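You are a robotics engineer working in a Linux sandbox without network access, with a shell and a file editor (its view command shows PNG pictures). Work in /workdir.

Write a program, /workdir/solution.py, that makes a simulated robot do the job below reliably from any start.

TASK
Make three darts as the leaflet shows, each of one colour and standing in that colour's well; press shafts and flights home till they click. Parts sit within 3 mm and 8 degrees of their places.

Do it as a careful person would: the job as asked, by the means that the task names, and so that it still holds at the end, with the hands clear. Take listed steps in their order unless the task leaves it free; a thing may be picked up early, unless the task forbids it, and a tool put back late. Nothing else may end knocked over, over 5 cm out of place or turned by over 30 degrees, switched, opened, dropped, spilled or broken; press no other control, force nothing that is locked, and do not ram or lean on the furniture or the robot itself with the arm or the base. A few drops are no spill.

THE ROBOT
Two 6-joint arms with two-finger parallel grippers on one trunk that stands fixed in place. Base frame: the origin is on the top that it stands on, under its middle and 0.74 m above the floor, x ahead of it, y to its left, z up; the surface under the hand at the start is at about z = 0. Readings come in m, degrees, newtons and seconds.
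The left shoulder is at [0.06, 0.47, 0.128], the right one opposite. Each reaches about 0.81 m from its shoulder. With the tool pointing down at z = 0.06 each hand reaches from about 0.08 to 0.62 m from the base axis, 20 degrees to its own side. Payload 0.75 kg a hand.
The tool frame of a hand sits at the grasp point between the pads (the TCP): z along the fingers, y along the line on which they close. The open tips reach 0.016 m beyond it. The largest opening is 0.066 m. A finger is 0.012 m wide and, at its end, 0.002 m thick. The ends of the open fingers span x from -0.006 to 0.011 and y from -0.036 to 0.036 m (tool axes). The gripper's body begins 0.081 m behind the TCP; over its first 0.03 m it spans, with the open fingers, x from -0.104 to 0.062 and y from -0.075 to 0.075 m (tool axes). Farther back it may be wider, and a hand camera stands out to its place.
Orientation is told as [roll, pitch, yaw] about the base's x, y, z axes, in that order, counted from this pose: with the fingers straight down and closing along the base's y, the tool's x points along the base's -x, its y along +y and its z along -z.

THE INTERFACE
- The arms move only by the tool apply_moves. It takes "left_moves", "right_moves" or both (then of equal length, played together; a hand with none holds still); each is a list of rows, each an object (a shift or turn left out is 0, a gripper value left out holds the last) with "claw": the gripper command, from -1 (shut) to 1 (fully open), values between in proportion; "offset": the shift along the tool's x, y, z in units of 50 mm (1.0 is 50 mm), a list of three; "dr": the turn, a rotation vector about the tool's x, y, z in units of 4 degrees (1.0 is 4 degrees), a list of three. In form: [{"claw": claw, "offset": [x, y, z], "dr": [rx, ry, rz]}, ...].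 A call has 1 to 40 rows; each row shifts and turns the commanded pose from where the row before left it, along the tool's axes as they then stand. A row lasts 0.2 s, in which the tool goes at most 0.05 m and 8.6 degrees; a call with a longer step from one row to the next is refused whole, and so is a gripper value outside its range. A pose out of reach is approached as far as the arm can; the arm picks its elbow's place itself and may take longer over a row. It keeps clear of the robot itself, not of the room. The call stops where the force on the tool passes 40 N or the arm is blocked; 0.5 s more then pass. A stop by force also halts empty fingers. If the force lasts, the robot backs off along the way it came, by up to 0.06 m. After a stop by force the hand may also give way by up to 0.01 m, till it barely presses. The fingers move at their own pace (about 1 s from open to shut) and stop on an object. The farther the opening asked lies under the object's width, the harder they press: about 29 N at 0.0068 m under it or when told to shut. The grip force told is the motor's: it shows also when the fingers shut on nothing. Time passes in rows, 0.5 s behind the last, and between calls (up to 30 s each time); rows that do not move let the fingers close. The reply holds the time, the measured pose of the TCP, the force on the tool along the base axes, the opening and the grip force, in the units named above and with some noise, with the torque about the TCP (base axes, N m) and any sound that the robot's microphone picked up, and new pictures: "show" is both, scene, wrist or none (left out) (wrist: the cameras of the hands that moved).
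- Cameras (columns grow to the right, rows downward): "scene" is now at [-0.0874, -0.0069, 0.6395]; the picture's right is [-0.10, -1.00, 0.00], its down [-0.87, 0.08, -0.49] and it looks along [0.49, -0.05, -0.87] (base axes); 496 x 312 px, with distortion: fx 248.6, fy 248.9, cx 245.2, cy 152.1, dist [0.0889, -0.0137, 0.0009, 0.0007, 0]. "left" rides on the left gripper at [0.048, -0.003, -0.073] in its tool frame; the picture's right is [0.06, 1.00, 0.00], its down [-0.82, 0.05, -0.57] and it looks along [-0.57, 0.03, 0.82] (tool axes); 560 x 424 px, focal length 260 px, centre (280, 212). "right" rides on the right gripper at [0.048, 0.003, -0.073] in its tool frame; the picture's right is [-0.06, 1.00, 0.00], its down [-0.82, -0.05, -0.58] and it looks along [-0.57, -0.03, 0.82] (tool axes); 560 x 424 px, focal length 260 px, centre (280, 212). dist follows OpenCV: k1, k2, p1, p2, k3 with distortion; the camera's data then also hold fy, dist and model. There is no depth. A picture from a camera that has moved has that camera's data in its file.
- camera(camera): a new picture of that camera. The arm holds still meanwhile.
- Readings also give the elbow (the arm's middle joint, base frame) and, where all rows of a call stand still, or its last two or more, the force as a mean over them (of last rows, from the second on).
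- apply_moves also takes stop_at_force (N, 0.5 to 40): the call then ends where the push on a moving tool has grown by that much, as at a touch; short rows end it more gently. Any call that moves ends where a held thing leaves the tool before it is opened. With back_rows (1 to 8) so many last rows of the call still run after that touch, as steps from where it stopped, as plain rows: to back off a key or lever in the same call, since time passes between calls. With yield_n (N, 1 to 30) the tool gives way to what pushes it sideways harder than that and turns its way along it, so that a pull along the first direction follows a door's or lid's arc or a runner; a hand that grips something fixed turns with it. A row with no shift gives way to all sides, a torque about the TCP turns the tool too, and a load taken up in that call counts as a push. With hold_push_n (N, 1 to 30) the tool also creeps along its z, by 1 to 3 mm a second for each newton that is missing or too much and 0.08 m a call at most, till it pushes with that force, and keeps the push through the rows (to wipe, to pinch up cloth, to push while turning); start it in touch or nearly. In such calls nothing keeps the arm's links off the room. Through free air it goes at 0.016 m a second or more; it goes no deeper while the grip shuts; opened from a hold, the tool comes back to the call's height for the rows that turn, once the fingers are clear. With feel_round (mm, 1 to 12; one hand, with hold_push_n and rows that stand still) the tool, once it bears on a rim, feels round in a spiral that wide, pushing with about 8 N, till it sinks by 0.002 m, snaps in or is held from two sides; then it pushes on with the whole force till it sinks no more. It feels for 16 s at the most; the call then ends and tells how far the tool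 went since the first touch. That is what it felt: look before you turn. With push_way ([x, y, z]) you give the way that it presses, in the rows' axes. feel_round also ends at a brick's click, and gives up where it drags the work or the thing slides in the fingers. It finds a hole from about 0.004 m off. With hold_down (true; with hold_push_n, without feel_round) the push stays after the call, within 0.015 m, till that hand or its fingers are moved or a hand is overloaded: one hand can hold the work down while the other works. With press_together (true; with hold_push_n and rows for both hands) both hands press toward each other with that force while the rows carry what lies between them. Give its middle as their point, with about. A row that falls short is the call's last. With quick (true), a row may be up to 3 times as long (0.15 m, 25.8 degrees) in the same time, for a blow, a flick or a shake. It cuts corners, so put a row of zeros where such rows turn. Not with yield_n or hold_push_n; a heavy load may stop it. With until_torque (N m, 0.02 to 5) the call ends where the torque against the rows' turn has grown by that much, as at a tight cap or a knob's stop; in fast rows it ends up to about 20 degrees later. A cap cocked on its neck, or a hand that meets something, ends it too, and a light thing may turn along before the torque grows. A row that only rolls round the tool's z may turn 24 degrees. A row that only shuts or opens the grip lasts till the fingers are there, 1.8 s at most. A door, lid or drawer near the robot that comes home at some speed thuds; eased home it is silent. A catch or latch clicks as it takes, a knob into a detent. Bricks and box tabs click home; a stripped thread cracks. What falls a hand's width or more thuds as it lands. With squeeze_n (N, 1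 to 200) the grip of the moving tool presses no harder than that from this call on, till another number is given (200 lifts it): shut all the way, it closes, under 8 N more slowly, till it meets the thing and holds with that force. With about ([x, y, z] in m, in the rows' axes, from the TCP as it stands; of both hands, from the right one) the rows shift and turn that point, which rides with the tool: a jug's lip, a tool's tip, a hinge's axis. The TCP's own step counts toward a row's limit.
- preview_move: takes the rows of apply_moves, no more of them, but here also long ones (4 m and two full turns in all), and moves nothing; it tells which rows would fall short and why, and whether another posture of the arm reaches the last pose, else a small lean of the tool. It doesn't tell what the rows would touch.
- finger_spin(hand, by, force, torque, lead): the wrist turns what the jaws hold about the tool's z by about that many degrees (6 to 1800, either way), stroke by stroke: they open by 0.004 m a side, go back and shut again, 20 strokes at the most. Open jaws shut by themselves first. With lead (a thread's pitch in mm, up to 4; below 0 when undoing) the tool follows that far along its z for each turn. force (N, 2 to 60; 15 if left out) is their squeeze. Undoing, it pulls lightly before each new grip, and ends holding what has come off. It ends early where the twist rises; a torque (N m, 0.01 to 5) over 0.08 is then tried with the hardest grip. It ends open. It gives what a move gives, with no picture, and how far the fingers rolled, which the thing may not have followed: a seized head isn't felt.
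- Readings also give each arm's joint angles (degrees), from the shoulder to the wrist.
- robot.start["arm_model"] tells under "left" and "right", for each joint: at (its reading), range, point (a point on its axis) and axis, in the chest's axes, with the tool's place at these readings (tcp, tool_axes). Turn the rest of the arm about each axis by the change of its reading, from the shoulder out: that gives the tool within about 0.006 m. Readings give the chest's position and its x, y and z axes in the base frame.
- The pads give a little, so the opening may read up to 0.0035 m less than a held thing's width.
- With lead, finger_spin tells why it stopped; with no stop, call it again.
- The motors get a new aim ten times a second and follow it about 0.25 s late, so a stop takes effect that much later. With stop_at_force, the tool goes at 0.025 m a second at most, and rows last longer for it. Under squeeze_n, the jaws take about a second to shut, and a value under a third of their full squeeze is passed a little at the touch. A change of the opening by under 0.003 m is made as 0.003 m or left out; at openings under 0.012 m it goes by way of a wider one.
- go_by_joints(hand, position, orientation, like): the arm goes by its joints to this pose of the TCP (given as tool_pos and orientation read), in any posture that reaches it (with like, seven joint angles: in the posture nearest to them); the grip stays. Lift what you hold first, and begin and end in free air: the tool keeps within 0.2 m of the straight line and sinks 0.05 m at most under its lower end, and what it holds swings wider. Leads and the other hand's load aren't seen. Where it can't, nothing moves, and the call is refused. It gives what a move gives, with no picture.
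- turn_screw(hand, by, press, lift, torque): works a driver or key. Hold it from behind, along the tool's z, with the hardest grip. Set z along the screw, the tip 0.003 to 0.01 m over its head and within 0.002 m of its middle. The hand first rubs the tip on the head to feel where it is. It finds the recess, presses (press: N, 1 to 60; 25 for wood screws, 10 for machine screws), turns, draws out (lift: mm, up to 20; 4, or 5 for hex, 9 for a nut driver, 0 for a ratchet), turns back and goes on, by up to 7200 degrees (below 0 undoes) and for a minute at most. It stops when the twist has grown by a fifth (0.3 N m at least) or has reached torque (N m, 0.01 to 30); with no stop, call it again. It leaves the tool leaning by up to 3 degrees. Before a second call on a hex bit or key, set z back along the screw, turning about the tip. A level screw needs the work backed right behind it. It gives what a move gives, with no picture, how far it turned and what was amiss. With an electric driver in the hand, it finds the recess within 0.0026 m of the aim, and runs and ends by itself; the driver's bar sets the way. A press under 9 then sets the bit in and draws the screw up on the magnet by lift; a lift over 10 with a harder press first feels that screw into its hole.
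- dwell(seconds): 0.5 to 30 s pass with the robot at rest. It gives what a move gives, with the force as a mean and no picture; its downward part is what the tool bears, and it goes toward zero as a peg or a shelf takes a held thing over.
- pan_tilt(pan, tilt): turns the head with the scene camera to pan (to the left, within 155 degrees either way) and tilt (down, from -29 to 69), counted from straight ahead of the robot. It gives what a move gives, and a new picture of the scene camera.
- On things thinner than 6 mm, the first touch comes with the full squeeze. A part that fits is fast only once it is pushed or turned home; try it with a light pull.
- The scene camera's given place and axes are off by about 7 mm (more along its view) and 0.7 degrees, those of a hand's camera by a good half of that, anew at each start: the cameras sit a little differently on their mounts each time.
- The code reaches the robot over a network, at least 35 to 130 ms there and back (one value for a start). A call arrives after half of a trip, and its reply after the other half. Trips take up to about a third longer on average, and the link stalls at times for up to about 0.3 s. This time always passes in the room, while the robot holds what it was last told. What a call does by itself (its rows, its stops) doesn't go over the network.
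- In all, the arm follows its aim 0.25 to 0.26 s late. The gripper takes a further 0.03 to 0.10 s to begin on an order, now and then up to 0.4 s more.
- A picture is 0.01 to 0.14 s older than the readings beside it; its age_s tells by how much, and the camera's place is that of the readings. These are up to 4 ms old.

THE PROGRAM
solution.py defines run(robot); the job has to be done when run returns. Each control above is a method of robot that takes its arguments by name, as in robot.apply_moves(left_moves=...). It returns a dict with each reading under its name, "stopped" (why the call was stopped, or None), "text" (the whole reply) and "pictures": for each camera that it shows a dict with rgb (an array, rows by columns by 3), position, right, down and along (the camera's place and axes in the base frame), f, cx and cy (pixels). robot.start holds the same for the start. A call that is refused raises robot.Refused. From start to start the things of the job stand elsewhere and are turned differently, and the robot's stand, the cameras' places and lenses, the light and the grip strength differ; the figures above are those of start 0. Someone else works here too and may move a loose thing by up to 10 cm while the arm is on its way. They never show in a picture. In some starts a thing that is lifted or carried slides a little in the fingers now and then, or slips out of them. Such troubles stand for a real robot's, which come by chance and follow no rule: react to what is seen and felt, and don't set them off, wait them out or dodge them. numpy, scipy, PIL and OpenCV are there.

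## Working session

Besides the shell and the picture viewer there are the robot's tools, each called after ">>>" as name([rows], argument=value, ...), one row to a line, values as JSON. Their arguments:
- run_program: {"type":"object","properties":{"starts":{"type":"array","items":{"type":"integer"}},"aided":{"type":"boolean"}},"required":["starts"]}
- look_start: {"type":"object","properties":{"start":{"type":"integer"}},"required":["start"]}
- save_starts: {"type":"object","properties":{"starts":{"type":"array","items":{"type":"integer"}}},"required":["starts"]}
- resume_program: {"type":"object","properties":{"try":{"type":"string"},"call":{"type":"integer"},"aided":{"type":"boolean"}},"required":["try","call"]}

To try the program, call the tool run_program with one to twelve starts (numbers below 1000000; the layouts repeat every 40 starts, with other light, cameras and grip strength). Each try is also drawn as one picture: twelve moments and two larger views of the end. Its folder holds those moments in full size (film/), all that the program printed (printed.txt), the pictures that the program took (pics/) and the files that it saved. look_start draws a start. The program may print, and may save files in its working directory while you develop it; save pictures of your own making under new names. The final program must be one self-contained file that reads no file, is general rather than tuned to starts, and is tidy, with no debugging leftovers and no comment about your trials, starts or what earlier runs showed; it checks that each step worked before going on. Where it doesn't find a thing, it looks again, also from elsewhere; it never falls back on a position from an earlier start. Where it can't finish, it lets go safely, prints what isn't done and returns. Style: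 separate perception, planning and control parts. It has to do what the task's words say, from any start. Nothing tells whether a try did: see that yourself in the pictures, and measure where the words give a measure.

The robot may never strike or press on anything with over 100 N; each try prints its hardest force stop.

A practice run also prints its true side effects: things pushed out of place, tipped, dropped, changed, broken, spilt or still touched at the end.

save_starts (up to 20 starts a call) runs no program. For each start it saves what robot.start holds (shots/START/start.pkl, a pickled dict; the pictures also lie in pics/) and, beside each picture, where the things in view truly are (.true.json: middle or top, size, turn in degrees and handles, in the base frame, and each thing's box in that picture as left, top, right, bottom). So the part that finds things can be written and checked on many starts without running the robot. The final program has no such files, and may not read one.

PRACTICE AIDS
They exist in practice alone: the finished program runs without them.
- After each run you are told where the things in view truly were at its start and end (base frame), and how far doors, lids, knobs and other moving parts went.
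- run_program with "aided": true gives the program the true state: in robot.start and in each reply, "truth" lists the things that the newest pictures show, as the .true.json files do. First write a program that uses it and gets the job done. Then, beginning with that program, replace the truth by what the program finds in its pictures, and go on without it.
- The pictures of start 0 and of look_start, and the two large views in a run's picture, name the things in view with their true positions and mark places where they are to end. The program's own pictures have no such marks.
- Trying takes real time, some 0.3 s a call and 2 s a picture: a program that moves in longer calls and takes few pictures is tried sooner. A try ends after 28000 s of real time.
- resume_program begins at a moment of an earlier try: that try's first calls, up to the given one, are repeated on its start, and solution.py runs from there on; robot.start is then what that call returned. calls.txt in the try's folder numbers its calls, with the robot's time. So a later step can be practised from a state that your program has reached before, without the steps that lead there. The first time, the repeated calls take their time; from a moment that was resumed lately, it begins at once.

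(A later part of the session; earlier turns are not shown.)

```bash
cd /workdir && cat src/65_grips.py src/70_rig.py src/80_job.py
```

```text
# =============================================================================
# Planning: grips, places and viewpoints
# =============================================================================

STAND_OFF = 45 * MM         # open fingers come and go by this much along their length
LIFT = 35 * MM
HOVER = 27 * MM             # a part first stops this far above the mouth that it is to enter
FINGER_ROOM = 7 * MM        # between each open finger and the part
TIP_MIDDLE, TIP_HALF_WIDTH = 2.7 * MM, 6.2 * MM
TILTS = np.array([0, 12, 24, 34, 44, 54, 64, 76, 90]) * DEG
SPINS = [turn(Z * angle * DEG) for angle in range(0, 360, 15)]


@dataclass
class Goal:
    """Where a part is to be put."""
    poses: list             # any of these will do
    depth: float = 0.0      # how far it goes down from the mouth
    target: Part = None     # what it goes into or over
    pressed: bool = False
    slides: tuple = (0.0,)  # how far it may be left to slide by itself


@dataclass
class Transfer:
    """A way of taking a part to a goal."""
    cost: float
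    hand: str
    pose: np.ndarray        # of the part, end over end if it is taken that way
    tool: np.ndarray
    opening: float


def cheapest(options, surcharge, limit=np.inf):
    """The best of (cost, item) pairs once a dear surcharge is added, worked out only where needed."""
    best = (limit, None)
    for cost, item in sorted(options, key=lambda option: option[0]):
        if cost >= best[0]:
            break
        best = min(best, (cost + surcharge(item), item), key=lambda option: option[0])
    return best


def end_over_end(kind, pose):
    return pose @ shift(Z * kind.length) @ turn(Y * np.pi)


@functools.lru_cache(maxsize=None)
def grip_pose(kind, tilt, room):
    """The tool's pose in a part's frame, and the length of the part that the pads surely touch.

    The fingers lean by `tilt` from the part's axis and end within `room` beyond it.
    """
    axis = np.outer(np.arange(0, kind.length, 0.25 * MM), Z)
    best = (-1.0, None)
    farthest = min(8 * MM, room - TIP_HALF_WIDTH * abs(np.cos(tilt)))
    for beyond in np.linspace(min(farthest, 0), farthest, 9):
        tip = (np.sign(tilt) * beyond, 0, kind.lowest_grip + TIP_HALF_WIDTH * abs(np.sin(tilt)))
        tool = shift(tip) @ tool_turn(0, tilt) @ shift((-TIP_MIDDLE, 0, -TIP))
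        touched = []
        for error in (-1.5 * MM, 0, 1.5 * MM):
            x, _, z = carry(invert(tool), axis + X * error).T
            touched.append(np.sum((z < TIP) & (np.abs(x - TIP_MIDDLE) < TIP_HALF_WIDTH + 0.15 * (TIP - z))))
        best = max(best, (np.mean(touched + [min(touched)]) * 0.25 * MM, tool), key=lambda option: option[0])
    return best[1], best[0]


def crowding(gap, wanted):
    """The cost of having less room than wanted."""
    return np.inf if gap < 0.3 * MM else 6 * max(0.0, 1 - gap / wanted) ** 3


class Station:
    """A tool pose where a part is taken or left, with the ways there: empty from behind, loaded from above."""

    def __init__(self, arm, tool, rise, width, opening):
        self.arm, self.tool = arm, tool
        rises = np.linspace(0, rise, int(rise / 0.05) + 2)[1:]
        self.openings = [opening] * 3 + [width] * len(rises)
        self.postures, self.strain = [], np.inf
        for pose in itertools.chain((tool @ shift(-Z * back * STAND_OFF) for back in (0, 1, 0.4)),
                                    (shift(Z * height) @ tool for height in rises)):
            self.postures.append(arm.joints_for(pose))
            if self.postures[-1] is None:
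                return
        if max(np.abs(joints - self.postures[0]).max() for joints in self.postures) < 50 * DEG:
            self.strain = max(map(strain, self.postures))

    def crowding(self, things, tops):
        """The cost of nearby things. The fingers alone may come close to the tops."""
        worst = 0.0
        for joints, opening in zip(self.postures, self.openings):
            solids = self.arm.solids(joints, opening)
            worst = max(worst, crowding(least_gap(solids[:2], tops, 1.5 * MM), 1.5 * MM),
                        crowding(least_gap(solids[:2], things, 9 * MM), 9 * MM),
                        crowding(least_gap(solids[2:], things + tops, 26 * MM) - 4 * MM, 22 * MM))
            if worst == np.inf:
                break
        return worst


def plan_place(scene, arm, part, held, goal, limit=np.inf):
    """The cost and the Station for taking a part, held so in the tool's frame, to its goal."""
    width = 2 * part.kind.radius
    under = [other for other in scene.others(part)
             if goal.target and other.dart and other.dart == goal.target.dart and other.kind is not SHAFT]
    things = scene.fixtures + [other.solid() for other in scene.others(part) if other not in under]
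    tops = scene.tops() + [other.solid() for other in under]
    options = []
    for pose, slide in itertools.product(goal.poses, goal.slides):
        station = Station(arm, shift(Z * slide) @ pose @ invert(held), max(goal.depth - slide + HOVER, LIFT),
                          width, width + FINGER_ROOM)
        if station.strain < np.inf:
            give = goal.pressed * arm.torques(station.postures[0], -20 * Z, pose[:3, 3]) / STIFFNESS
            options.append((station.strain + give @ give / (5 * DEG) ** 2 + (slide / (35 * MM)) ** 2, station))
    return cheapest(options, lambda station: station.crowding(things, tops), limit)


def grips_on(part, pose, tilt, floors):
    """The costs, tool poses and openings for taking a part, as if at `pose`, with the fingers leaning so."""
    width = 2 * part.kind.radius
    if part.stands():
        spins, heights = SPINS, [1.0]
    else:
        spins = [turn(Z * (yaw_of(pose[2, :2]) + (side + lean) * DEG))
                 for side in (0, 180) for lean in (0, 8, -8, 15, -15, 22, -22, 30, -30, 42, -42)]
        heights = [part.point(0.75)[2] - floor for floor in floors]
    for spin, share, height in itertools.product(spins, (1, 0.5), heights):
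        opening, slant = width + 2 * share * FINGER_ROOM, abs((pose @ spin)[2, 1])
        room = (height - 1.2 * MM - slant * (opening / 2 + 2 * MM)) / np.sqrt(1 - slant ** 2)
        grip, touched = grip_pose(part.kind, tilt, min(round(room * 2000) / 2000, 0.02))
        tool = pose @ spin @ grip
        if touched > 2 * MM and tool[2, 2] < 0.2:
            yield 3 * max(0.0, 1 - touched / (12 * MM)) ** 2 + 3 * (1 - share) + 8 * slant ** 2, tool, opening


def plan_transfer(scene, arms, part, goal, either_end=False):
    """The best way for one hand to take a part to its goal, or None."""
    kind, things, tops = part.kind, scene.things(part), scene.tops()
    floors = {scene.floor(part.point(0.75) + aside) for aside in circle(18 * MM, 0, 12)}
    ways = [(part.pose, goal)]
    if kind is COLLAR:
        ways.append((end_over_end(kind, part.pose), goal))
    elif kind is NOSE and either_end:
        ways.append((end_over_end(kind, part.pose), Goal([end_over_end(kind, pose) for pose in goal.poses])))
    best = Transfer(30.0, None, None, None, 0)
    for tilt, (hand, arm), (pose, aim) in itertools.product(np.r_[TILTS, -TILTS[1:]], arms.items(), ways):
        stations = [(cost, Station(arm, tool, LIFT, 2 * kind.radius, opening))
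                    for cost, tool, opening in grips_on(part, pose, tilt, floors) if cost < best.cost]
        cost, pick = cheapest([(cost + station.strain, station) for cost, station in stations],
                              lambda station: station.crowding(things, tops), best.cost)
        if pick:
            more, place = plan_place(scene, arm, part, invert(pick.tool) @ pose, aim, best.cost - cost)
            if place:
                best = Transfer(cost + more, hand, pose if aim is goal else part.pose, pick.tool, pick.openings[0])
    return best if best.hand else None


def spare_places(scene, part):
    """Clear level spots, those nearest to a part first."""
    things = scene.things(part)
    spots = []
    for x, y in itertools.product(np.arange(0.14, 0.45, 0.025), np.arange(-0.4, 0.41, 0.025)):
        spot = np.array([x, y, scene.floor((x, y))])
        room = min(thing.distance(spot[None] + Z * 10 * MM)[0] for thing in things + scene.tops()[:1])
        if room > 0.04 and all(scene.floor(spot + aside) == spot[2] for aside in circle(0.035, 0, 8)):
            spots.append((np.linalg.norm(spot - part.point(0.5)) - 2 * min(room, 0.08), spot))
    return [spot for _, spot in sorted(spots, key=lambda entry: entry[0])]


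def plan_detour(scene, arms, part, goal):
    """A Transfer that puts a part down where it is better placed for its goal, and that Goal; or None."""
    kind, present = part.kind, part.pose
    upright = part.stands() and kind.holes and (kind is COLLAR or present[2, 2] > 0)
    spots = spare_places(scene, part)
    for arm in sorted(arms.values(), key=lambda arm: np.linalg.norm(arm.shoulder - present[:3, 3])):
        handy = [spot for spot in spots if 0.3 < np.linalg.norm(spot - arm.shoulder) < 0.48]
        for spot, aside in itertools.product(handy[:12:4], (0, 40 * DEG, -40 * DEG)):
            inward = turn(Z * (yaw_of(arm.shoulder - spot) + aside))
            if upright:
                turns = SPINS
            elif kind is FLIGHT and not part.stands():
                turns = [inward @ turn(Z * -yaw_of(present[:, 2])) @ present]
            else:
                turns = [inward @ turn(Y * 90 * DEG) @ spin for spin in SPINS]
            poses = [shift(spot - kind.solid.at(pose).centre * (1, 1, 0)
                           + Z * (0.5 * MM - kind.solid.at(pose).points[:, 2].min())) @ pose for pose in turns]
            first = plan_transfer(scene, arms, part, Goal(poses), either_end=True)
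            if first:
                part.pose = poses[0]
                second = plan_transfer(scene, arms, part, goal)
                part.pose = present
                if second and second.cost < 8:
                    return first, Goal(poses)
    return None


def viewing_poses():
    """Tool poses whose camera sees the origin, each with the camera's place."""
    poses = []
    for heading, dip, roll, off_axis in itertools.product(range(0, 360, 20), (12, 28, 45, 65),
                                                          (0, 45, -45, 90, -90, 180), (12, 30, 46, 60)):
        sight = tool_turn(heading * DEG, (90 - dip) * DEG, roll * DEG)
        for distance in (0.14, 0.19, 0.26):
            camera = sight @ shift(-Z * distance)
            poses.append((camera[:3, 3], camera @ turn(Y * off_axis * DEG) @ shift(-CAMERA_PLACE)))
    return [(eye, tool) for eye, tool in poses if tool[2, 2] < 0.1]


VIEWING_POSES = viewing_poses()


def plan_view(arm, present, marks, wish, obstacles, hiders, shunned=()):
    """A posture from which the open hand's camera sees the marks, or None.

    `wish` gives the cost of a camera place, as seen from the marks' middle.
    """
    middle, options = marks.mean(0), []
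    for eye, tool in VIEWING_POSES:
        cost = wish(eye)
        joints = arm.joints_for(shift(middle) @ tool) if cost < 8 else None
        if joints is not None and not any(np.abs(joints - other).max() < 15 * DEG for other in shunned):
            options.append((cost + 0.5 * strain(joints) + 0.3 * np.abs(joints - present).max(), joints))

    def surcharge(joints):
        eye = carry(arm.pose(joints), CAMERA_PLACE)
        hidden = np.any([solid.blocks(eye, marks) for solid in hiders], axis=0).mean()
        if hidden > 0.7:
            return np.inf
        gap = least_gap(arm.solids(joints, FULL_OPENING), obstacles, 40 * MM)
        return 8 * hidden ** 2 + crowding(gap - 12 * MM, 28 * MM)

    return cheapest(options, surcharge, 14)[1]


# =============================================================================
# Control: moving soft joints accurately
# =============================================================================

PLAY = np.array([0.05, 0.5, 0.35, 0.18, 0.2, 0.16]) * DEG      # friction lag of a moving joint


class Rig:
    """The link to the robot.

    A joint trails its command by a steady sag, and by its friction against the
    way it last went. Both are added to the commands, and the sag is learnt anew
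    from each free move.
    """

    def __init__(self, robot):
        self.robot = robot
        self.arms = {hand: Arm(hand) for hand in HANDS}
        self._note(robot.start)
        self.gains = {hand: np.ones(3) for hand in HANDS}
        self.command = dict(self.joints)
        self.aim = dict(self.joints)
        self.freedom = dict.fromkeys(HANDS, 1.0)
        self.sag = {hand: np.zeros(6) for hand in HANDS}
        self.way = {hand: np.zeros(6) for hand in HANDS}
        self.asked = {hand: self.opening(hand) for hand in HANDS}

    def _note(self, reply):
        self.reply = reply
        self.joints = {hand: arm.read_joints(reply) for hand, arm in self.arms.items()}

    def tool(self, hand):
        return self.arms[hand].pose(self.joints[hand])

    def opening(self, hand):
        return self.reply[hand + '_opening']

    def solids(self, hand):
        return self.arms[hand].solids(self.joints[hand], self.opening(hand))

    def look(self, *hands):
        """Lets the arms come to rest and returns a view from each of these hands."""
        self._note(self.robot.apply_moves(**{hand + '_moves': [{}] for hand in hands}, show='wrist'))
        return [View(self.reply, hand, self.arms, self.gains[hand]) for hand in hands]

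    def balance(self, views):
        """Sets each camera's white balance by these views, and applies it to them."""
        for hand in HANDS:
            own = [view for view in views if view.hand == hand]
            gains = colour_gains([view.image for view in own])
            self.gains[hand] = self.gains[hand] * gains
            for view in own:
                view.balance(gains)

    def _rows(self, hand, commands, start):
        """Rows of apply_moves through commanded postures, and the posture after each row."""
        arm, rows, reached = self.arms[hand], [], []
        for end in commands:
            for count in itertools.count(1):
                postures = np.linspace(start, end, count + 1)
                poses = [arm.nominal_pose(joints) for joints in postures]
                moves = np.array([twist_of(invert(a) @ b) for a, b in zip(poses, poses[1:])])
                if (np.linalg.norm(moves.reshape(-1, 2, 3), axis=2) < (0.042, 8 * DEG)).all():
                    break
            rows += [{'offset': (move[:3] / 0.05).tolist(), 'dr': (move[3:] / (4 * DEG)).tolist()}
                     for move in moves]
            reached += list(postures[1:])
            start = end
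        return rows, reached

    def reaches(self, hand, path):
        """Whether the robot itself finds a path from its present posture in reach."""
        rows, _ = self._rows(hand, path, self.command[hand])
        while len(rows) > 40:
            first, second = (nudge(np.r_[np.array(row['offset']) * 0.05, np.array(row['dr']) * 4 * DEG])
< truncated lines 311-324 >
...    text += self.reply['text']
            if self.reply['stopped']:
                self.command[hand] = self.joints[hand]
                raise Setback(f'the {hand} arm was stopped: {self.reply["stopped"]}')
        return text

    def follow(self, hand, path, opening=None, torques=None, freedom=1.0):
        """Moves through postures, one row each at least, and returns the replies' text.

        `torques` holds, for each posture, what the joints are to exert there. `freedom`
        is how far the readings after the move tell the sag: 0 if it ends in touch.
        """
        if opening is not None:
            self.asked[hand] = opening
        way, commands = self.way[hand], []
        sag = np.clip(self.command[hand] - self.joints[hand] - PLAY * way, -3 * DEG, 3 * DEG)
        self.sag[hand] += self.freedom[hand] * (sag - self.sag[hand])
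        here = self.origin(hand)
        for i, joints in enumerate(path):
            moving = np.abs(joints - here) > 0.05 * DEG
            way[moving] = np.sign(joints - here)[moving]
            here = np.where(moving, joints, here)
            give = 0 if torques is None else torques[i] / STIFFNESS
            commands.append(joints + self.sag[hand] + PLAY * way + give)
        self.aim[hand], self.freedom[hand] = path[-1], freedom
        return self._send(hand, commands)

    def origin(self, hand):
        """The posture that the next move counts from."""
        return self.joints[hand] if self.freedom[hand] == 1 else self.aim[hand]

    def glide(self, hand, *tools, step=12 * MM, **how):
        """Moves the tool through poses along straight lines."""
        arm, path = self.arms[hand], []
        for start, end in zip((arm.pose(self.origin(hand)), *tools), tools):
            leg = straight(arm, start, end, step)
            if leg is None:
                raise Setback(f'the {hand} hand cannot reach that far')
            path += leg
        return self.follow(hand, path, **how)

    def settle(self, hand, tool, point, back, tolerance):
        """Brings the tool to a pose, and a point in its frame to within tolerances along x, y and z.

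        Friction makes small steps erratic, so a miss is mended by going `back` and coming again.
        """
        approach = [shift(back * share) @ tool for share in (1, 1, 0.75, 0.5, 0.25, 0)]
        for widening in (1, 1, 1.2, 1.4, 1.7, 2, 2.5, 3):
            self.glide(hand, *approach, freedom=0.6)
            miss = carry(self.tool(hand), point) - carry(tool, point)
            dbg('   settle', miss / MM)
            if np.linalg.norm(miss / tolerance) < widening:
                return

    def grip(self, hand, opening):
        """Sets the fingers, the arm staying as it is, and returns the opening reached."""
        self.asked[hand] = opening
        self._send(hand, [self.command[hand]])
        return self.opening(hand)


# =============================================================================
# The job
# =============================================================================

SOCKET_DEPTH = {SHAFT: 12 * MM, FLIGHT: 15 * MM}


def partner(hand):
    return HANDS[1 - HANDS.index(hand)]


def goal_for(scene, kind, dart):
    """Where a dart's part of some kind belongs."""
    if kind is NOSE:
        target, depth = scene.well(dart), STAND_TOP - WELL_FLOOR
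    elif kind is COLLAR:
        target = scene.fitted(dart, SHAFT)
        depth = SHAFT.length - SOCKET_DEPTH[SHAFT] - MM
    else:
        target, depth = scene.fitted(dart, NOSE if kind is SHAFT else SHAFT), SOCKET_DEPTH[kind]
    seat = target.pose @ shift(Z * (target.kind.length - depth))
    return Goal([seat @ spin for spin in SPINS], depth, target, kind in SOCKET_DEPTH,
                (0, 18 * MM, 36 * MM) if kind is COLLAR else (0,))


class Job:
    def __init__(self, robot):
        self.rig = Rig(robot)
        self.arms = self.rig.arms
        self.scene = None

    # ---- getting about ----

    def load(self, hand):
        return next((part for part in self.scene.parts if part.hand == hand), None)

    def obstacles(self, hand):
        """Everything that a hand has to keep clear of, the other arm and its load included."""
        other = partner(hand)
        solids = self.scene.things() + self.scene.tops() + self.rig.solids(other)
        if load := self.load(other):
            solids.append(load.kind.solid.at(self.rig.tool(other) @ load.held))
        return solids

    def make_room(self, hand, postures):
        """Sends the other hand home if it is in the way of these postures."""
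        solids = [solid for joints in postures for solid in self.arms[hand].solids(joints, FULL_OPENING)]
        if least_gap(solids, self.rig.solids(partner(hand)), 30 * MM) < 30 * MM:
            self.go_home(partner(hand))

    def go_home(self, hand):
        self.travel(hand, home_joints(self.arms[hand]), alone=True)

    def travel(self, hand, joints, opening=None, alone=False):
        """Takes a hand to a posture. Unless it is to manage alone, the other hand makes way if need be."""
        rig, load = self.rig, self.load(hand)
        widest = max(rig.opening(hand), opening or 0)
        route = plan_route(self.arms[hand], rig.joints[hand], joints, widest, self.obstacles(hand),
                           load and load.kind.solid.at(load.held))
        if route and rig.reaches(hand, route):
            dbg('  travel', hand, len(route), joints / DEG)
            rig.follow(hand, route, opening)
        elif alone or self.load(partner(hand)):
            raise Setback(f'the {hand} hand finds no clear way')
        else:
            self.go_home(partner(hand))
            self.travel(hand, joints, opening, alone=True)

    # ---- looking ----

    def survey(self):
        """Photographs the table from above, calibrates the arms and finds everything."""
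        rig, views = self.rig, []
        rig.follow('right', [home_joints(self.arms['right'])])
        for hand in HANDS:
            for joints in survey_joints(self.arms[hand]):
                if rig.reaches(hand, [joints]):
                    rig.follow(hand, [joints])
                    views += rig.look(hand)
        rig.balance(views)
        self.scene = calibrate(self.arms, views)
        find_parts(self.scene, views)

    def aim_camera(self, hand, marks, wish, subject=None, reserved=(), shunned=()):
        """Takes an empty hand to where it sees the marks; tells whether there was such a place."""
        scene, shunned = self.scene, list(shunned)
        hiders = scene.things(subject) + scene.tops(sunk=MM) + self.rig.solids(partner(hand))
        for _ in range(4):
            joints = plan_view(self.arms[hand], self.rig.joints[hand], marks, wish,
                               self.obstacles(hand) + list(reserved), hiders, shunned)
            if joints is None:
                break
            try:
                self.travel(hand, joints, FULL_OPENING, alone=True)
                return True
            except Setback:
                shunned.append(joints)
        return False

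    # ---- handling ----

    def pick(self, part, transfer):
        rig, hand, arm = self.rig, transfer.hand, self.arms[transfer.hand]
        station = Station(arm, transfer.tool, LIFT, 2 * part.kind.radius, transfer.opening)
        self.make_room(hand, station.postures)
        self.travel(hand, station.postures[1], transfer.opening)
        planned = part.pose
        if not confirm(part, rig.look(hand), self.scene):
            part.pose = None
            raise Setback(f'the {part} is not where it was')
        correction = part.pose @ invert(planned)
        tool = correction @ transfer.tool
        dbg('  pick correction', (tool - transfer.tool)[:3, 3] / MM, twist_of(correction)[3:] / DEG)
        rig.glide(hand, tool @ shift(-Z * 12 * MM))
        rig.settle(hand, tool, Z * TIP, -tool[:3, 2] * 8 * MM, 1.2 * MM)
        held = invert(rig.tool(hand)) @ correction @ transfer.pose
        opening = rig.grip(hand, 0)
        dbg('  grip', opening / MM, rig.reply[hand + '_grip_force'])
        if not -4.5 * MM < opening - 2 * part.kind.radius < 2 * MM:
            raise Setback(f'the fingers missed the {part}')
        pivot = shift(carry(held, Z * (part.kind.lowest_grip + 6 * MM)))
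        squared = turn(np.cross(held[:3, 2], unit(held[:3, 2] * (1, 0, 1))))
        part.held = shift(pivot[:3, 3] * (1, 0, 1)) @ squared @ invert(pivot) @ held
        part.hand, part.pose, part.views = hand, None, []
        rig.freedom[hand] = 0
        rig.glide(hand, shift(Z * LIFT) @ rig.tool(hand))

    def aligned(self, part, goal, height):
        """The tool pose that holds a carried part in line with its target, some way above the mouth."""
        carried = self.rig.tool(part.hand) @ part.held
        mouth = goal.target.pose @ shift(Z * (goal.target.kind.length + height))
        spin = yaw_of((invert(mouth) @ carried)[:, 0])
        return mouth @ turn(Z * spin) @ invert(part.held)

    def line_up(self, part, goal, station):
        """Brings a part just above its mouth by what both cameras see."""
        rig, hand, target = self.rig, part.hand, goal.target
        watcher = partner(hand)
        reserved = [solid for joints in station.postures for solid in self.arms[hand].solids(joints, 0.03)]
        marks = np.vstack([carry(rig.tool(hand) @ part.held, cylinder(part.kind.radius, 0, 8 * MM, 6)),
                           carry(target.pose, circle(target.kind.radius, target.kind.length, 12))])
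        across, height, visited = np.cross(rig.tool(hand)[:3, 1], Z), HOVER, []

        def wish(eye):
            return 4 * (unit(eye[:2]) @ unit(across[:2])) ** 2 + 3 * unit(eye)[2] ** 2 + (np.linalg.norm(eye) / 0.17) ** 2

        self.aim_camera(watcher, marks, wish, target, reserved)
        views = rig.look(hand, watcher)
        if not measure_held(part, views, self.scene):
            raise Setback(f'the {part} is not seen in the fingers')
        alignment = Alignment(part, target, self.scene)
        for _ in range(6):
            variances, directions = np.linalg.eigh(alignment.add(views))
            offset = carry(rig.tool(hand), part.held[:3, 3]) - target.point(1)
            lean = angle_between((rig.tool(hand) @ part.held)[:3, 2], target.pose[:3, 2])
            dbg('  line up', offset / MM, 'lean %.1f' % (lean / DEG), 'sd', np.sqrt(variances) / MM, watch=(part, target, views))
            if height < HOVER and variances[1] > (0.5 * MM) ** 2 and len(visited) < 2:
                across = directions[:, 1]
                visited.append(rig.joints[watcher])
                self.aim_camera(watcher, marks, wish, target, reserved, visited)
            elif height < HOVER and np.linalg.norm(offset[:2]) < 0.8 * MM and lean < 2.5 * DEG:
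                return
            else:
                height = 4 * MM if lean < 5 * DEG else HOVER
                rig.settle(hand, self.aligned(part, goal, height), part.held[:3, 3], Z * 8 * MM, np.array([0.55, 0.55, 2]) * MM)
            views = rig.look(hand, watcher)

    def place(self, part, goal):
        rig, hand, arm = self.rig, part.hand, self.arms[part.hand]
        _, station = plan_place(self.scene, arm, part, part.held, goal)
        if station is None:
            raise Setback(f'the {part} cannot be put in place as it is held')
        self.make_room(hand, station.postures)
        seated = station.tool @ part.held
        if goal.target:
            drop = goal.target.point(1)[2] - seated[2, 3]
            self.travel(hand, station.postures[-1])
            self.line_up(part, goal, station)
            self.insert(part, goal, drop)
        else:
            self.travel(hand, station.postures[-1])
            rig.glide(hand, shift(Z * 8 * MM) @ station.tool)
            rig.settle(hand, station.tool, part.held[:3, 3], Z * 6 * MM, 2 * MM)
        seated = rig.tool(hand) @ part.held
        rig.freedom[hand] = 0
        rig.grip(hand, station.openings[0])
        part.hand, part.pose = None, seated
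        rig.glide(hand, rig.tool(hand) @ shift(-Z * STAND_OFF))
        if goal.target:
            part.pose = goal.poses[0] @ turn(Z * yaw_of((invert(goal.poses[0]) @ seated)[:, 0]))
            part.dart = goal.target.dart
            views = rig.look(hand, partner(hand))
            fit = resting_fit(part, part.pose)
            fit.spread[2] = 4 * MM
            refine([fit], views, self.scene, (8, 5, 3, 2))
            fit.adopt()
            dbg('  placed', fit.support(), fit.state[:3] / MM, fit.state[3:] / DEG, 'top', part.point(1) / MM, watch=(part, goal.target, views))

    def insert(self, part, goal, drop):
        rig, hand, arm = self.rig, part.hand, self.arms[part.hand]

        def note(text):
            end = carry(rig.tool(hand), part.held[:3, 3]) - goal.target.point(1)
            dbg('   in', end / MM, rig.reply[hand + '_contact_force'], [line for line in text.split('\n') if 'sound' in line.lower() or 'click' in line.lower()])
            return end
        start = rig.tool(hand)
        height = note('')[2]
        depths = [6 * MM, drop] if not goal.pressed else np.arange(3, 22, 3) * MM
        for depth in depths:
            end = note(rig.glide(hand, shift(-goal.target.pose[:3, 2] * (height + depth)) @ start, step=3 * MM if depth < 0.03 else 10 * MM, freedom=0))
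            if depth + end[2] > 3.5 * MM:
                break
        if goal.pressed:
            joints = arm.joints_for(shift(-goal.target.pose[:3, 2] * (height - end[2])) @ start)
            for force in (5, 10, 15, 20, 25, 30, 0):
                text = rig.follow(hand, [joints], torques=[arm.torques(joints, -force * Z, goal.target.point(1))], freedom=0)
                dbg('   force', force)
                note(text)
                if 'click' in text:
                    note(rig.follow(hand, [joints], freedom=0))
                    break

    def fit_part(self, kind, dart):
        scene = self.scene
        goal = goal_for(scene, kind, dart)
        loose = [part for part in scene.others()
                 if part.kind is kind and not part.dart and part.colour in (dart, 'brass')]
        plans = [(plan_transfer(scene, self.arms, part, goal), part) for part in loose]
        transfer, part = min(plans, key=lambda plan: plan[0].cost if plan[0] else np.inf)
        if transfer is None or transfer.cost > 9:
            first, spare = plan_detour(scene, self.arms, part, goal)
            self.pick(part, first)
            self.place(part, spare)
            transfer = plan_transfer(scene, self.arms, part, goal)
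        dbg(part, 'by', transfer.hand, 'cost %.1f' % transfer.cost, 'tilt', angle_between(transfer.tool[:3, 2], -transfer.pose[:3, 2]) / DEG)
        self.pick(part, transfer)
        self.place(part, goal)


def run(robot):
    job = Job(robot)
    job.survey()
    for kind in (NOSE, SHAFT, COLLAR, FLIGHT):
        for dart in COLOURS[::-1]:
            job.fit_part(kind, dart)
    for hand in HANDS:
        job.go_home(hand)
```

```bash
cd /workdir && sed -n 66,96p src/70_rig.py; cat src/40_pictures.py src/45_calibration.py
```

```text
                     for move in moves]
            reached += list(postures[1:])
            start = end
        return rows, reached

    def reaches(self, hand, path):
        """Whether the robot itself finds a path from its present posture in reach."""
        rows, _ = self._rows(hand, path, self.command[hand])
        while len(rows) > 40:
            first, second = (nudge(np.r_[np.array(row['offset']) * 0.05, np.array(row['dr']) * 4 * DEG])
                             for row in rows[:2])
            move = twist_of(first @ second)
            rows[:2] = [{'offset': (move[:3] / 0.05).tolist(), 'dr': (move[3:] / (4 * DEG)).tolist()}]
        return 'short' not in self.robot.preview_move(**{hand + '_moves': rows})['text']

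    def _send(self, hand, commands):
        """Plays commanded postures and returns the text of the replies."""
        rows, reached = self._rows(hand, commands, self.command[hand])
        rows[0]['claw'] = float(np.clip(2 * self.asked[hand] / FULL_OPENING - 1, -1, 1))
        text = ''
        for first in range(0, len(rows), 40):
            self._note(self.robot.apply_moves(**{hand + '_moves': rows[first:first + 40]}))
            self.command[hand] = reached[:first + 40][-1]
            text += self.reply['text']
            if self.reply['stopped']:
                self.command[hand] = self.joints[hand]
                raise Setback(f'the {hand} arm was stopped: {self.reply["stopped"]}')
        return text

    def follow(self, hand, path, opening=None, torques=None, freedom=1.0):
        """Moves through postures, one row each at least, and returns the replies' text.
# =============================================================================
# Perception: pictures and edges
# =============================================================================

def above(value, limit, width):
    """A soft test that goes from 0 to 1 as the value passes the limit."""
    return np.clip(0.5 + (value - limit) / width, 0, 1)


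def colour_gains(images):
    """The gains that turn the table in a camera's pictures a middling grey."""
    pixels = np.array(images)[:, ::3, ::3].reshape(-1, 3).astype(np.float32)
    red, green, blue = np.log(pixels + 6).T
    greyish = (pixels.max(1) > 90) & (np.abs(red - green + 0.09) < 0.12) & (np.abs(blue - green) < 0.15)
    return 150 / np.median(pixels[greyish], axis=0) if greyish.any() else np.ones(3)


def likeness(colour, rgb):
    """How much each pixel looks like a material, mostly from 0 to 1."""
    red, green, blue = np.moveaxis(np.log(rgb.astype(np.float32) + 6), -1, 0)
    if colour == 'red':
        return above(red - green, 0.55, 0.25) * above(blue - green, -0.32, 0.1)
    if colour == 'green':
        return above(green - red, 0.2, 0.25) * above(green - blue, 0.13, 0.12)
    if colour == 'blue':
        return above(blue - red, 0.35, 0.25) * above(blue - green, 0.17, 0.12)
    if colour == 'brass':
        return above(2 * green - blue - red, 0.23, 0.2) * above(0.24, np.abs(red - green - 0.2), 0.08)
    if colour == 'wood':
        return above(red - blue, 0.17, 0.12) * above(green - red, -0.5, 0.1)
    if colour == 'dark':
        return above(-green, -np.log(95), 0.4)
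    return (red + green + blue) / 1.5       # 'bright': only differences count


class View:
    """A hand camera's picture, with the state of both arms when it was taken."""

    def __init__(self, reply, hand, arms, gains):
        picture = reply['pictures'][hand]
        self.hand = hand
        self.image = cv2.GaussianBlur(np.ascontiguousarray(picture['rgb']), (0, 0), 0.7)
        self.balance(gains)
        self.size = np.array(self.image.shape[1::-1])
        self.focal = picture['f']
        self.middle = np.array([picture['cx'], picture['cy']]) - 0.5
        left, _, right = np.linalg.svd(np.c_[picture['right'], picture['down'], picture['along']])
        self.reported = shift(picture['position'])
        self.reported[:3, :3] = left @ right
        self.joints = {h: arms[h].read_joints(reply) for h in HANDS}
        self.openings = {h: reply[h + '_opening'] for h in HANDS}
        self.place(arms)

    def balance(self, gains):
        self.image = np.clip(self.image * gains + 0.5, 0, 255).astype(np.uint8)

    def place(self, arms):
        """Works out where the camera and the hands were, by the arms' calibration."""
        self.pose = arms[self.hand].camera_pose(self.joints[self.hand], self.reported)
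        self.eye = self.pose[:3, 3]
        self.tools = {h: arms[h].pose(self.joints[h]) for h in HANDS}
        self.hands = []
        for h in HANDS:
            solids = arms[h].solids(self.joints[h], self.openings[h])
            self.hands += solids[:2] if h == self.hand else solids

    def project(self, points):
        """Pixels and depths of points."""
        local = (points - self.eye) @ self.pose[:3, :3]
        depth = np.maximum(local[..., 2], 1e-4)
        return self.middle + self.focal * local[..., :2] / depth[..., None], depth

    def frames(self, pixels, border=3):
        return ((pixels > border) & (pixels < self.size - 1 - border)).all(-1)

    def at_height(self, pixel, height):
        """The point at some height that a pixel looks at."""
        ray = self.pose[:3, :3] @ np.r_[(pixel - self.middle) / self.focal, 1]
        return self.eye + ray * (height - self.eye[2]) / min(ray[2], -1e-3)

    def sample(self, pixels):
        """Colours at a two-dimensional array of pixels."""
        return cv2.remap(self.image, pixels.astype(np.float32), None, cv2.INTER_LINEAR,
                         borderMode=cv2.BORDER_REPLICATE)

    def mask(self, colour, level=0.5):
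        return (likeness(colour, self.image) > level) & (self.image.max(2) > 30)

    def blobs(self, colour, least=12, level=0.5):
        """The patches of one colour, each as an array of pixels."""
        mask = self.mask(colour, level)
        _, labels, stats, _ = cv2.connectedComponentsWithStats(mask.astype(np.uint8))
        return [np.argwhere(labels[y:y + h, x:x + w] == i)[:, ::-1] + (x, y)
                for i, (x, y, w, h, area) in enumerate(stats) if i and area >= least]

    def motion_rows(self, points, normals):
        """How many pixels the points move along picture normals for a twist about the origin."""
        pixels, depth = self.project(points)
        slant = -((pixels - self.middle) * normals).sum(1) / self.focal
        gradient = np.c_[normals, slant] @ self.pose[:3, :3].T * (self.focal / depth)[:, None]
        return np.c_[gradient, np.cross(points, gradient)]


@dataclass
class Edges:
    """The outline of a model in one view, set against the edges found there."""
    normals: np.ndarray         # in the picture, away from the coloured side
    rows: np.ndarray            # see View.motion_rows
    weights: np.ndarray
    offsets: np.ndarray         # pixels from the outline to the edge
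    found: np.ndarray
    swelling: np.ndarray = 0.0  # pixels that the outline moves for each metre that the model is thicker


def visible_outline(view, solid, hiders=(), alike=(), floor=-1.0):
    """Points of a solid's outline above `floor` that should show as edges, with normals and weights.

    `hiders` matter where they stand in front, things of like colour also behind.
    """
    points, outward, along = solid.contour(view.eye)
    pixels, depth = view.project(points)
    kept = view.frames(pixels) & (depth > 0.03) & (points[:, 2] > floor)
    beside = points + outward * (2 * depth / view.focal)[:, None]
    tests = [(other, points, 2 * MM, 1.0) for other in view.hands]
    tests += [(other, points, 0.3 * MM, 1.0) for other in hiders]
    tests += [(other, beside, 0.0, 9.0) for other in (solid, *alike)]
    for other, targets, margin, upto in tests:
        if kept.any():
            kept[kept] = ~other.blocks(view.eye, targets[kept], margin, upto)
    spans = np.linalg.norm(view.project(points[kept] + along[kept])[0] - pixels[kept], axis=1)
    return points[kept], unit(outward[kept] @ view.pose[:3, :2]), np.minimum(spans / 3, 1)


def edge_offsets(view, pixels, normals, colour, reach):
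    """Searches along each normal for the place where a colour ends."""
    steps = np.arange(-reach - 4, reach + 4.1, 0.5)
    rgb = view.sample(pixels[:, None] + normals[:, None] * steps[:, None]).astype(np.float32)
    like = likeness(colour, rgb)
    inner = np.arange(8, len(steps) - 8)
    contrast = sum(like[:, inner - k] - like[:, inner + k] for k in (2, 3, 4, 5)) / 4
    sharpness = like[:, inner - 1] - like[:, inner + 1]
    best = np.argmax(contrast + 0.05 * sharpness - 0.1 * np.abs(steps[inner]) / reach, axis=1)
    line = np.arange(len(best))
    change = rgb[line, inner[best] + 4] - rgb[line, inner[best] - 4]
    slope = np.maximum(np.einsum('nsc,nc->ns', np.gradient(rgb, axis=1), change), 0)
    offsets = steps[inner[best]]
    for _ in range(4):
        weights = slope ** 2 * np.exp(-0.3 * (steps - offsets[:, None]) ** 2) + 1e-9
        offsets = weights @ steps / weights.sum(1)
    return offsets, contrast[line, best] > 0.45


def find_edges(view, solid, colour, reach, hollow=False, **hidden):
    """Edges near a solid's outline, or None if it is out of sight. A hollow has the colour outside."""
    points, normals, weights = visible_outline(view, solid, **hidden)
    if weights.sum() < 1:
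        return None
    normals = -normals if hollow else normals
    pixels, depth = view.project(points)
    return Edges(normals, view.motion_rows(points, normals), weights,
                 *edge_offsets(view, pixels, normals, colour, reach), (not hollow) * view.focal / depth)


def robust_step(rows, offsets, weights, state, spread, tolerance):
    """The change of a state that best explains measured offsets, and its covariance.

    Beforehand the state is expected at zero within `spread`. Offsets that stay
    unexplained by more than `tolerance` count less and less.
    """
    scaled, step = rows * spread, np.zeros(len(state))
    for widening in (4, 2, 1.4, 1, 1, 1):
        misses = (offsets - scaled @ step) / (tolerance * widening)
        trust = weights / tolerance ** 2 / (1 + misses ** 2)
        information = scaled.T @ (scaled * trust[:, None]) + np.eye(len(state))
        step = np.linalg.solve(information, scaled.T @ (offsets * trust) - state / spread)
    return step * spread, np.linalg.inv(information) * np.outer(spread, spread)


# =============================================================================
# Perception: the furniture, and the arms' calibration by it
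# =============================================================================

def ring_pixels(view):
    """The middles of the stand's three painted rings in a picture, or None."""
    spots = [[], [], []]
    for colour, found in zip(COLOURS, spots):
        for blob in view.blobs(colour, least=30, level=0.1):
            outline = cv2.convexHull(blob.astype(np.int32))
            filled = cv2.moments(outline)
            if filled['m00'] > 0.9 * len(blob):
                pixel = np.array([filled['m10'], filled['m01']]) / filled['m00']
                middle = view.at_height(pixel, STAND_TOP)
                radii = [np.linalg.norm(view.at_height(rim, STAND_TOP) - middle) for rim in outline[:, 0]]
                if min(radii) > 0.45 * max(radii):
                    found.append((pixel, middle, np.mean(radii) / RING_RADIUS))
    spacing = np.linalg.norm(WELL_PLACES['red'])
    for trio in itertools.product(*spots):
        pixels, (red, blue, green), sizes = map(np.array, zip(*trio))
        scale = np.linalg.norm(red - green) / (2 * spacing)
        if (0.6 < scale < 1.6 and np.abs(sizes / scale - 1).max() < 0.3
                and np.linalg.norm((red + green) / 2 - blue) < 0.15 * spacing * scale):
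            return pixels
    return None


def stand_from_rings(view, pixels):
    red, blue, green = (view.at_height(pixel, STAND_TOP) for pixel in pixels)
    return flat_pose(*blue[:2], yaw_of(red - green) - 90 * DEG)


def ring_middles(view, stand, pixels):
    """Sets the rings' middles against the model's, in the form of edges."""
    points = np.repeat(carry(stand, np.array(list(WELL_PLACES.values())) + Z * STAND_TOP), 2, axis=0)
    normals = np.tile(np.eye(2), (3, 1))
    offsets = ((np.repeat(pixels, 2, axis=0) - view.project(points)[0]) * normals).sum(1)
    return Edges(normals, view.motion_rows(points, normals), np.full(6, 9.0), offsets, np.ones(6, bool))


def stand_edges(view, stand, reach, scene=None):
    """Edges of the stand's top and of its rings."""
    things = scene.things() if scene else []
    found = [find_edges(view, STAND.at(stand), 'wood', reach, hiders=things, floor=8 * MM)]
    for colour, place in WELL_PLACES.items():
        for ring in (RING, RING_HOLE):
            found.append(find_edges(view, ring.at(stand @ shift(place)), colour, min(reach, 4),
                                    hollow=ring is RING_HOLE, hiders=things))
    return [edges for edges in found if edges]


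def board_edges(view, board, reach, hiders):
    edges = find_edges(view, BOARD.at(board), 'wood', reach, hiders=hiders, floor=BOARD_TOP - 0.2 * MM)
    return [edges] if edges else []


def finger_edges(view, reach):
    """Edges of the camera's own two fingertips."""
    found = []
    for side in FINGERS:
        finger = view.tools[view.hand] @ shift(Y * side * view.openings[view.hand] / 2)
        corners = carry(finger, FINGERTIP_RIM * (1, side, 1))
        points = np.linspace(corners[:-1], corners[1:], 10)[2:-3].reshape(-1, 3)
        along = np.tile(unit(np.diff(view.project(corners)[0], axis=0)), (5, 1))
        normals = side * along[:, ::-1] * (-1, 1)
        offsets, seen = edge_offsets(view, view.project(points)[0], normals, 'dark', reach)
        found.append(Edges(normals, view.motion_rows(points, normals), np.full(15, 0.3), offsets, seen))
    return found


def adjust(arms, furniture, sightings, tolerance):
    """One joint correction of the arms' errors and the furniture's poses.

    Each sighting is a view, the index of a piece of furniture (None for the
    camera's own fingers) and a list of edges.
    Returns the new poses and the share of the edges that they explain.
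    """
    count = len(ARM_ERROR_SPREAD)
    views = list({id(view): view for view, _, _ in sightings}.values())
    first_view = 2 * count + 3 * len(furniture)
    spread = np.r_[ARM_ERROR_SPREAD, ARM_ERROR_SPREAD, [0.1] * 3 * len(furniture),
                   [0.1 * MM, 0.1 * MM, 0.1 * MM, 0.03 * DEG, 0.03 * DEG, 0.03 * DEG] * len(views)]
    state = np.zeros(len(spread))
    state[:2 * count] = np.concatenate([arms[hand].error for hand in HANDS])
    rows, offsets, weights = [], [], []
    for view, index, found in sightings:
        arm, back = arms[view.hand], invert(view.pose)
        motion = np.zeros((6, len(spread)))
        for k, probe in enumerate(np.eye(count) * 1e-6):
            if index is not None or k >= count - 6:
                moved = arm.camera_pose(view.joints[view.hand], view.reported, arm.error + probe)
                motion[:, HANDS.index(view.hand) * count + k] = -twist_of(moved @ back) / 1e-6
        if index is not None:
            motion[:, 2 * count + 3 * index + np.arange(3)] = twist_map(furniture[index])[:, (0, 1, 5)]
            motion[:, first_view + 6 * views.index(view) + np.arange(6)] = twist_map(view.pose)
        for edges in found:
            rows.append(edges.rows[edges.found] @ motion)
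            offsets.append(edges.offsets[edges.found])
            weights.append(edges.weights[edges.found])
    rows, offsets, weights = np.vstack(rows), np.concatenate(offsets), np.concatenate(weights)
    step, _ = robust_step(rows, offsets, weights, state, spread, tolerance)
    for i, hand in enumerate(HANDS):
        arms[hand].error += step[i * count:(i + 1) * count]
    moves = step[2 * count:first_view].reshape(-1, 3)
    explained = np.average(np.abs(offsets - rows @ step) < 2 * tolerance, weights=weights)
    return [pose @ flat_pose(*move) for pose, move in zip(furniture, moves)], explained


def find_boards(views, stand):
    """Finds a board on either side of the robot in a map of wood-coloured places."""
    cell = 4 * MM
    xs, ys = np.arange(-0.1, 0.75, cell), np.arange(-0.75, 0.75, cell)
    grid = np.stack([*np.meshgrid(xs, ys, indexing='ij'), np.full((len(xs), len(ys)), BOARD_TOP)], -1)
    votes, seen = np.zeros(grid.shape[:2]), np.zeros(grid.shape[:2])
    for view in views:
        pixels, depth = view.project(grid)
        rgb = view.sample(np.clip(pixels, -9, 999))
        clear = view.frames(pixels) & (depth > 0.05) & (rgb.max(2) > 70)
        votes += clear * (2 * likeness('wood', rgb) - 1)
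        seen += clear
    wood = (votes / np.maximum(seen, 1)).astype(np.float32)
    wood[STAND.at(stand).distance(grid.reshape(-1, 3)).reshape(wood.shape) < 0.015] = 0
    around = np.stack(np.meshgrid(*[np.arange(-55, 56) * cell] * 2, indexing='ij'), -1)
    best = {}
    for yaw in np.arange(-24, 25, 1.5) * DEG:
        beyond = (np.abs(around @ turn(Z * yaw)[:2, :2]) - BOARD_SIZE / 2).max(-1)
        kernel = np.where(np.abs(beyond) < 0.025, -np.sign(beyond), 0).astype(np.float32)
        match = cv2.filter2D(wood, -1, kernel, borderType=cv2.BORDER_CONSTANT)
        for side in (1, -1):
            scores = np.where(grid[..., 1] * side > 0.1, match, -np.inf)
            at = np.unravel_index(scores.argmax(), scores.shape)
            if side not in best or scores[at] > best[side][0]:
                best[side] = scores[at], flat_pose(*grid[at][:2], yaw)
    return [best[1][1], best[-1][1]]


def calibrate(arms, views):
    """Calibrates both arms by the stand and the boards, and returns the scene."""
    def settle(furniture, sightings, tolerance):
        furniture, explained = adjust(arms, furniture, sightings, tolerance)
        for view in views:
            view.place(arms)
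        return furniture, explained

    rings = [(view, pixels) for view in views if (pixels := ring_pixels(view)) is not None]
    if {view.hand for view, _ in rings} != set(HANDS):
        raise Setback('the stand is not seen by both hands')
    guesses = [stand_from_rings(view, pixels) for view, pixels in rings]
    stand = min(guesses, key=lambda a: sum(np.linalg.norm(a - b) for b in guesses))
    rings = [ring for ring, guess in zip(rings, guesses) if np.linalg.norm((guess - stand)[:, 3]) < 0.16]
    for tolerance in (20, 6, 2):
        (stand,), _ = settle([stand], [(view, 0, [ring_middles(view, stand, pixels)])
                                       for view, pixels in rings], tolerance)
    for reach in (10, 5, 3):
        (stand,), _ = settle([stand], [(view, 0, stand_edges(view, stand, reach))
                                       for view, _ in rings], reach / 5)
    furniture = [stand] + find_boards(views, stand)
    for reach in (14, 8, 4, 3, 2):
        hiders = [STAND.at(furniture[0]), RACK.at(furniture[1])]
        sightings = [(view, 0, stand_edges(view, furniture[0], reach)) for view in views]
        sightings += [(view, i, board_edges(view, furniture[i], reach, hiders))
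                      for view in views for i in (1, 2)]
        sightings += [(view, None, finger_edges(view, reach)) for view in views]
        furniture, explained = settle(furniture, sightings, reach / 5)
    if explained < 0.75:
        raise Setback('the furniture does not fit the pictures')
    return Scene(furniture[0], furniture[1:])
```

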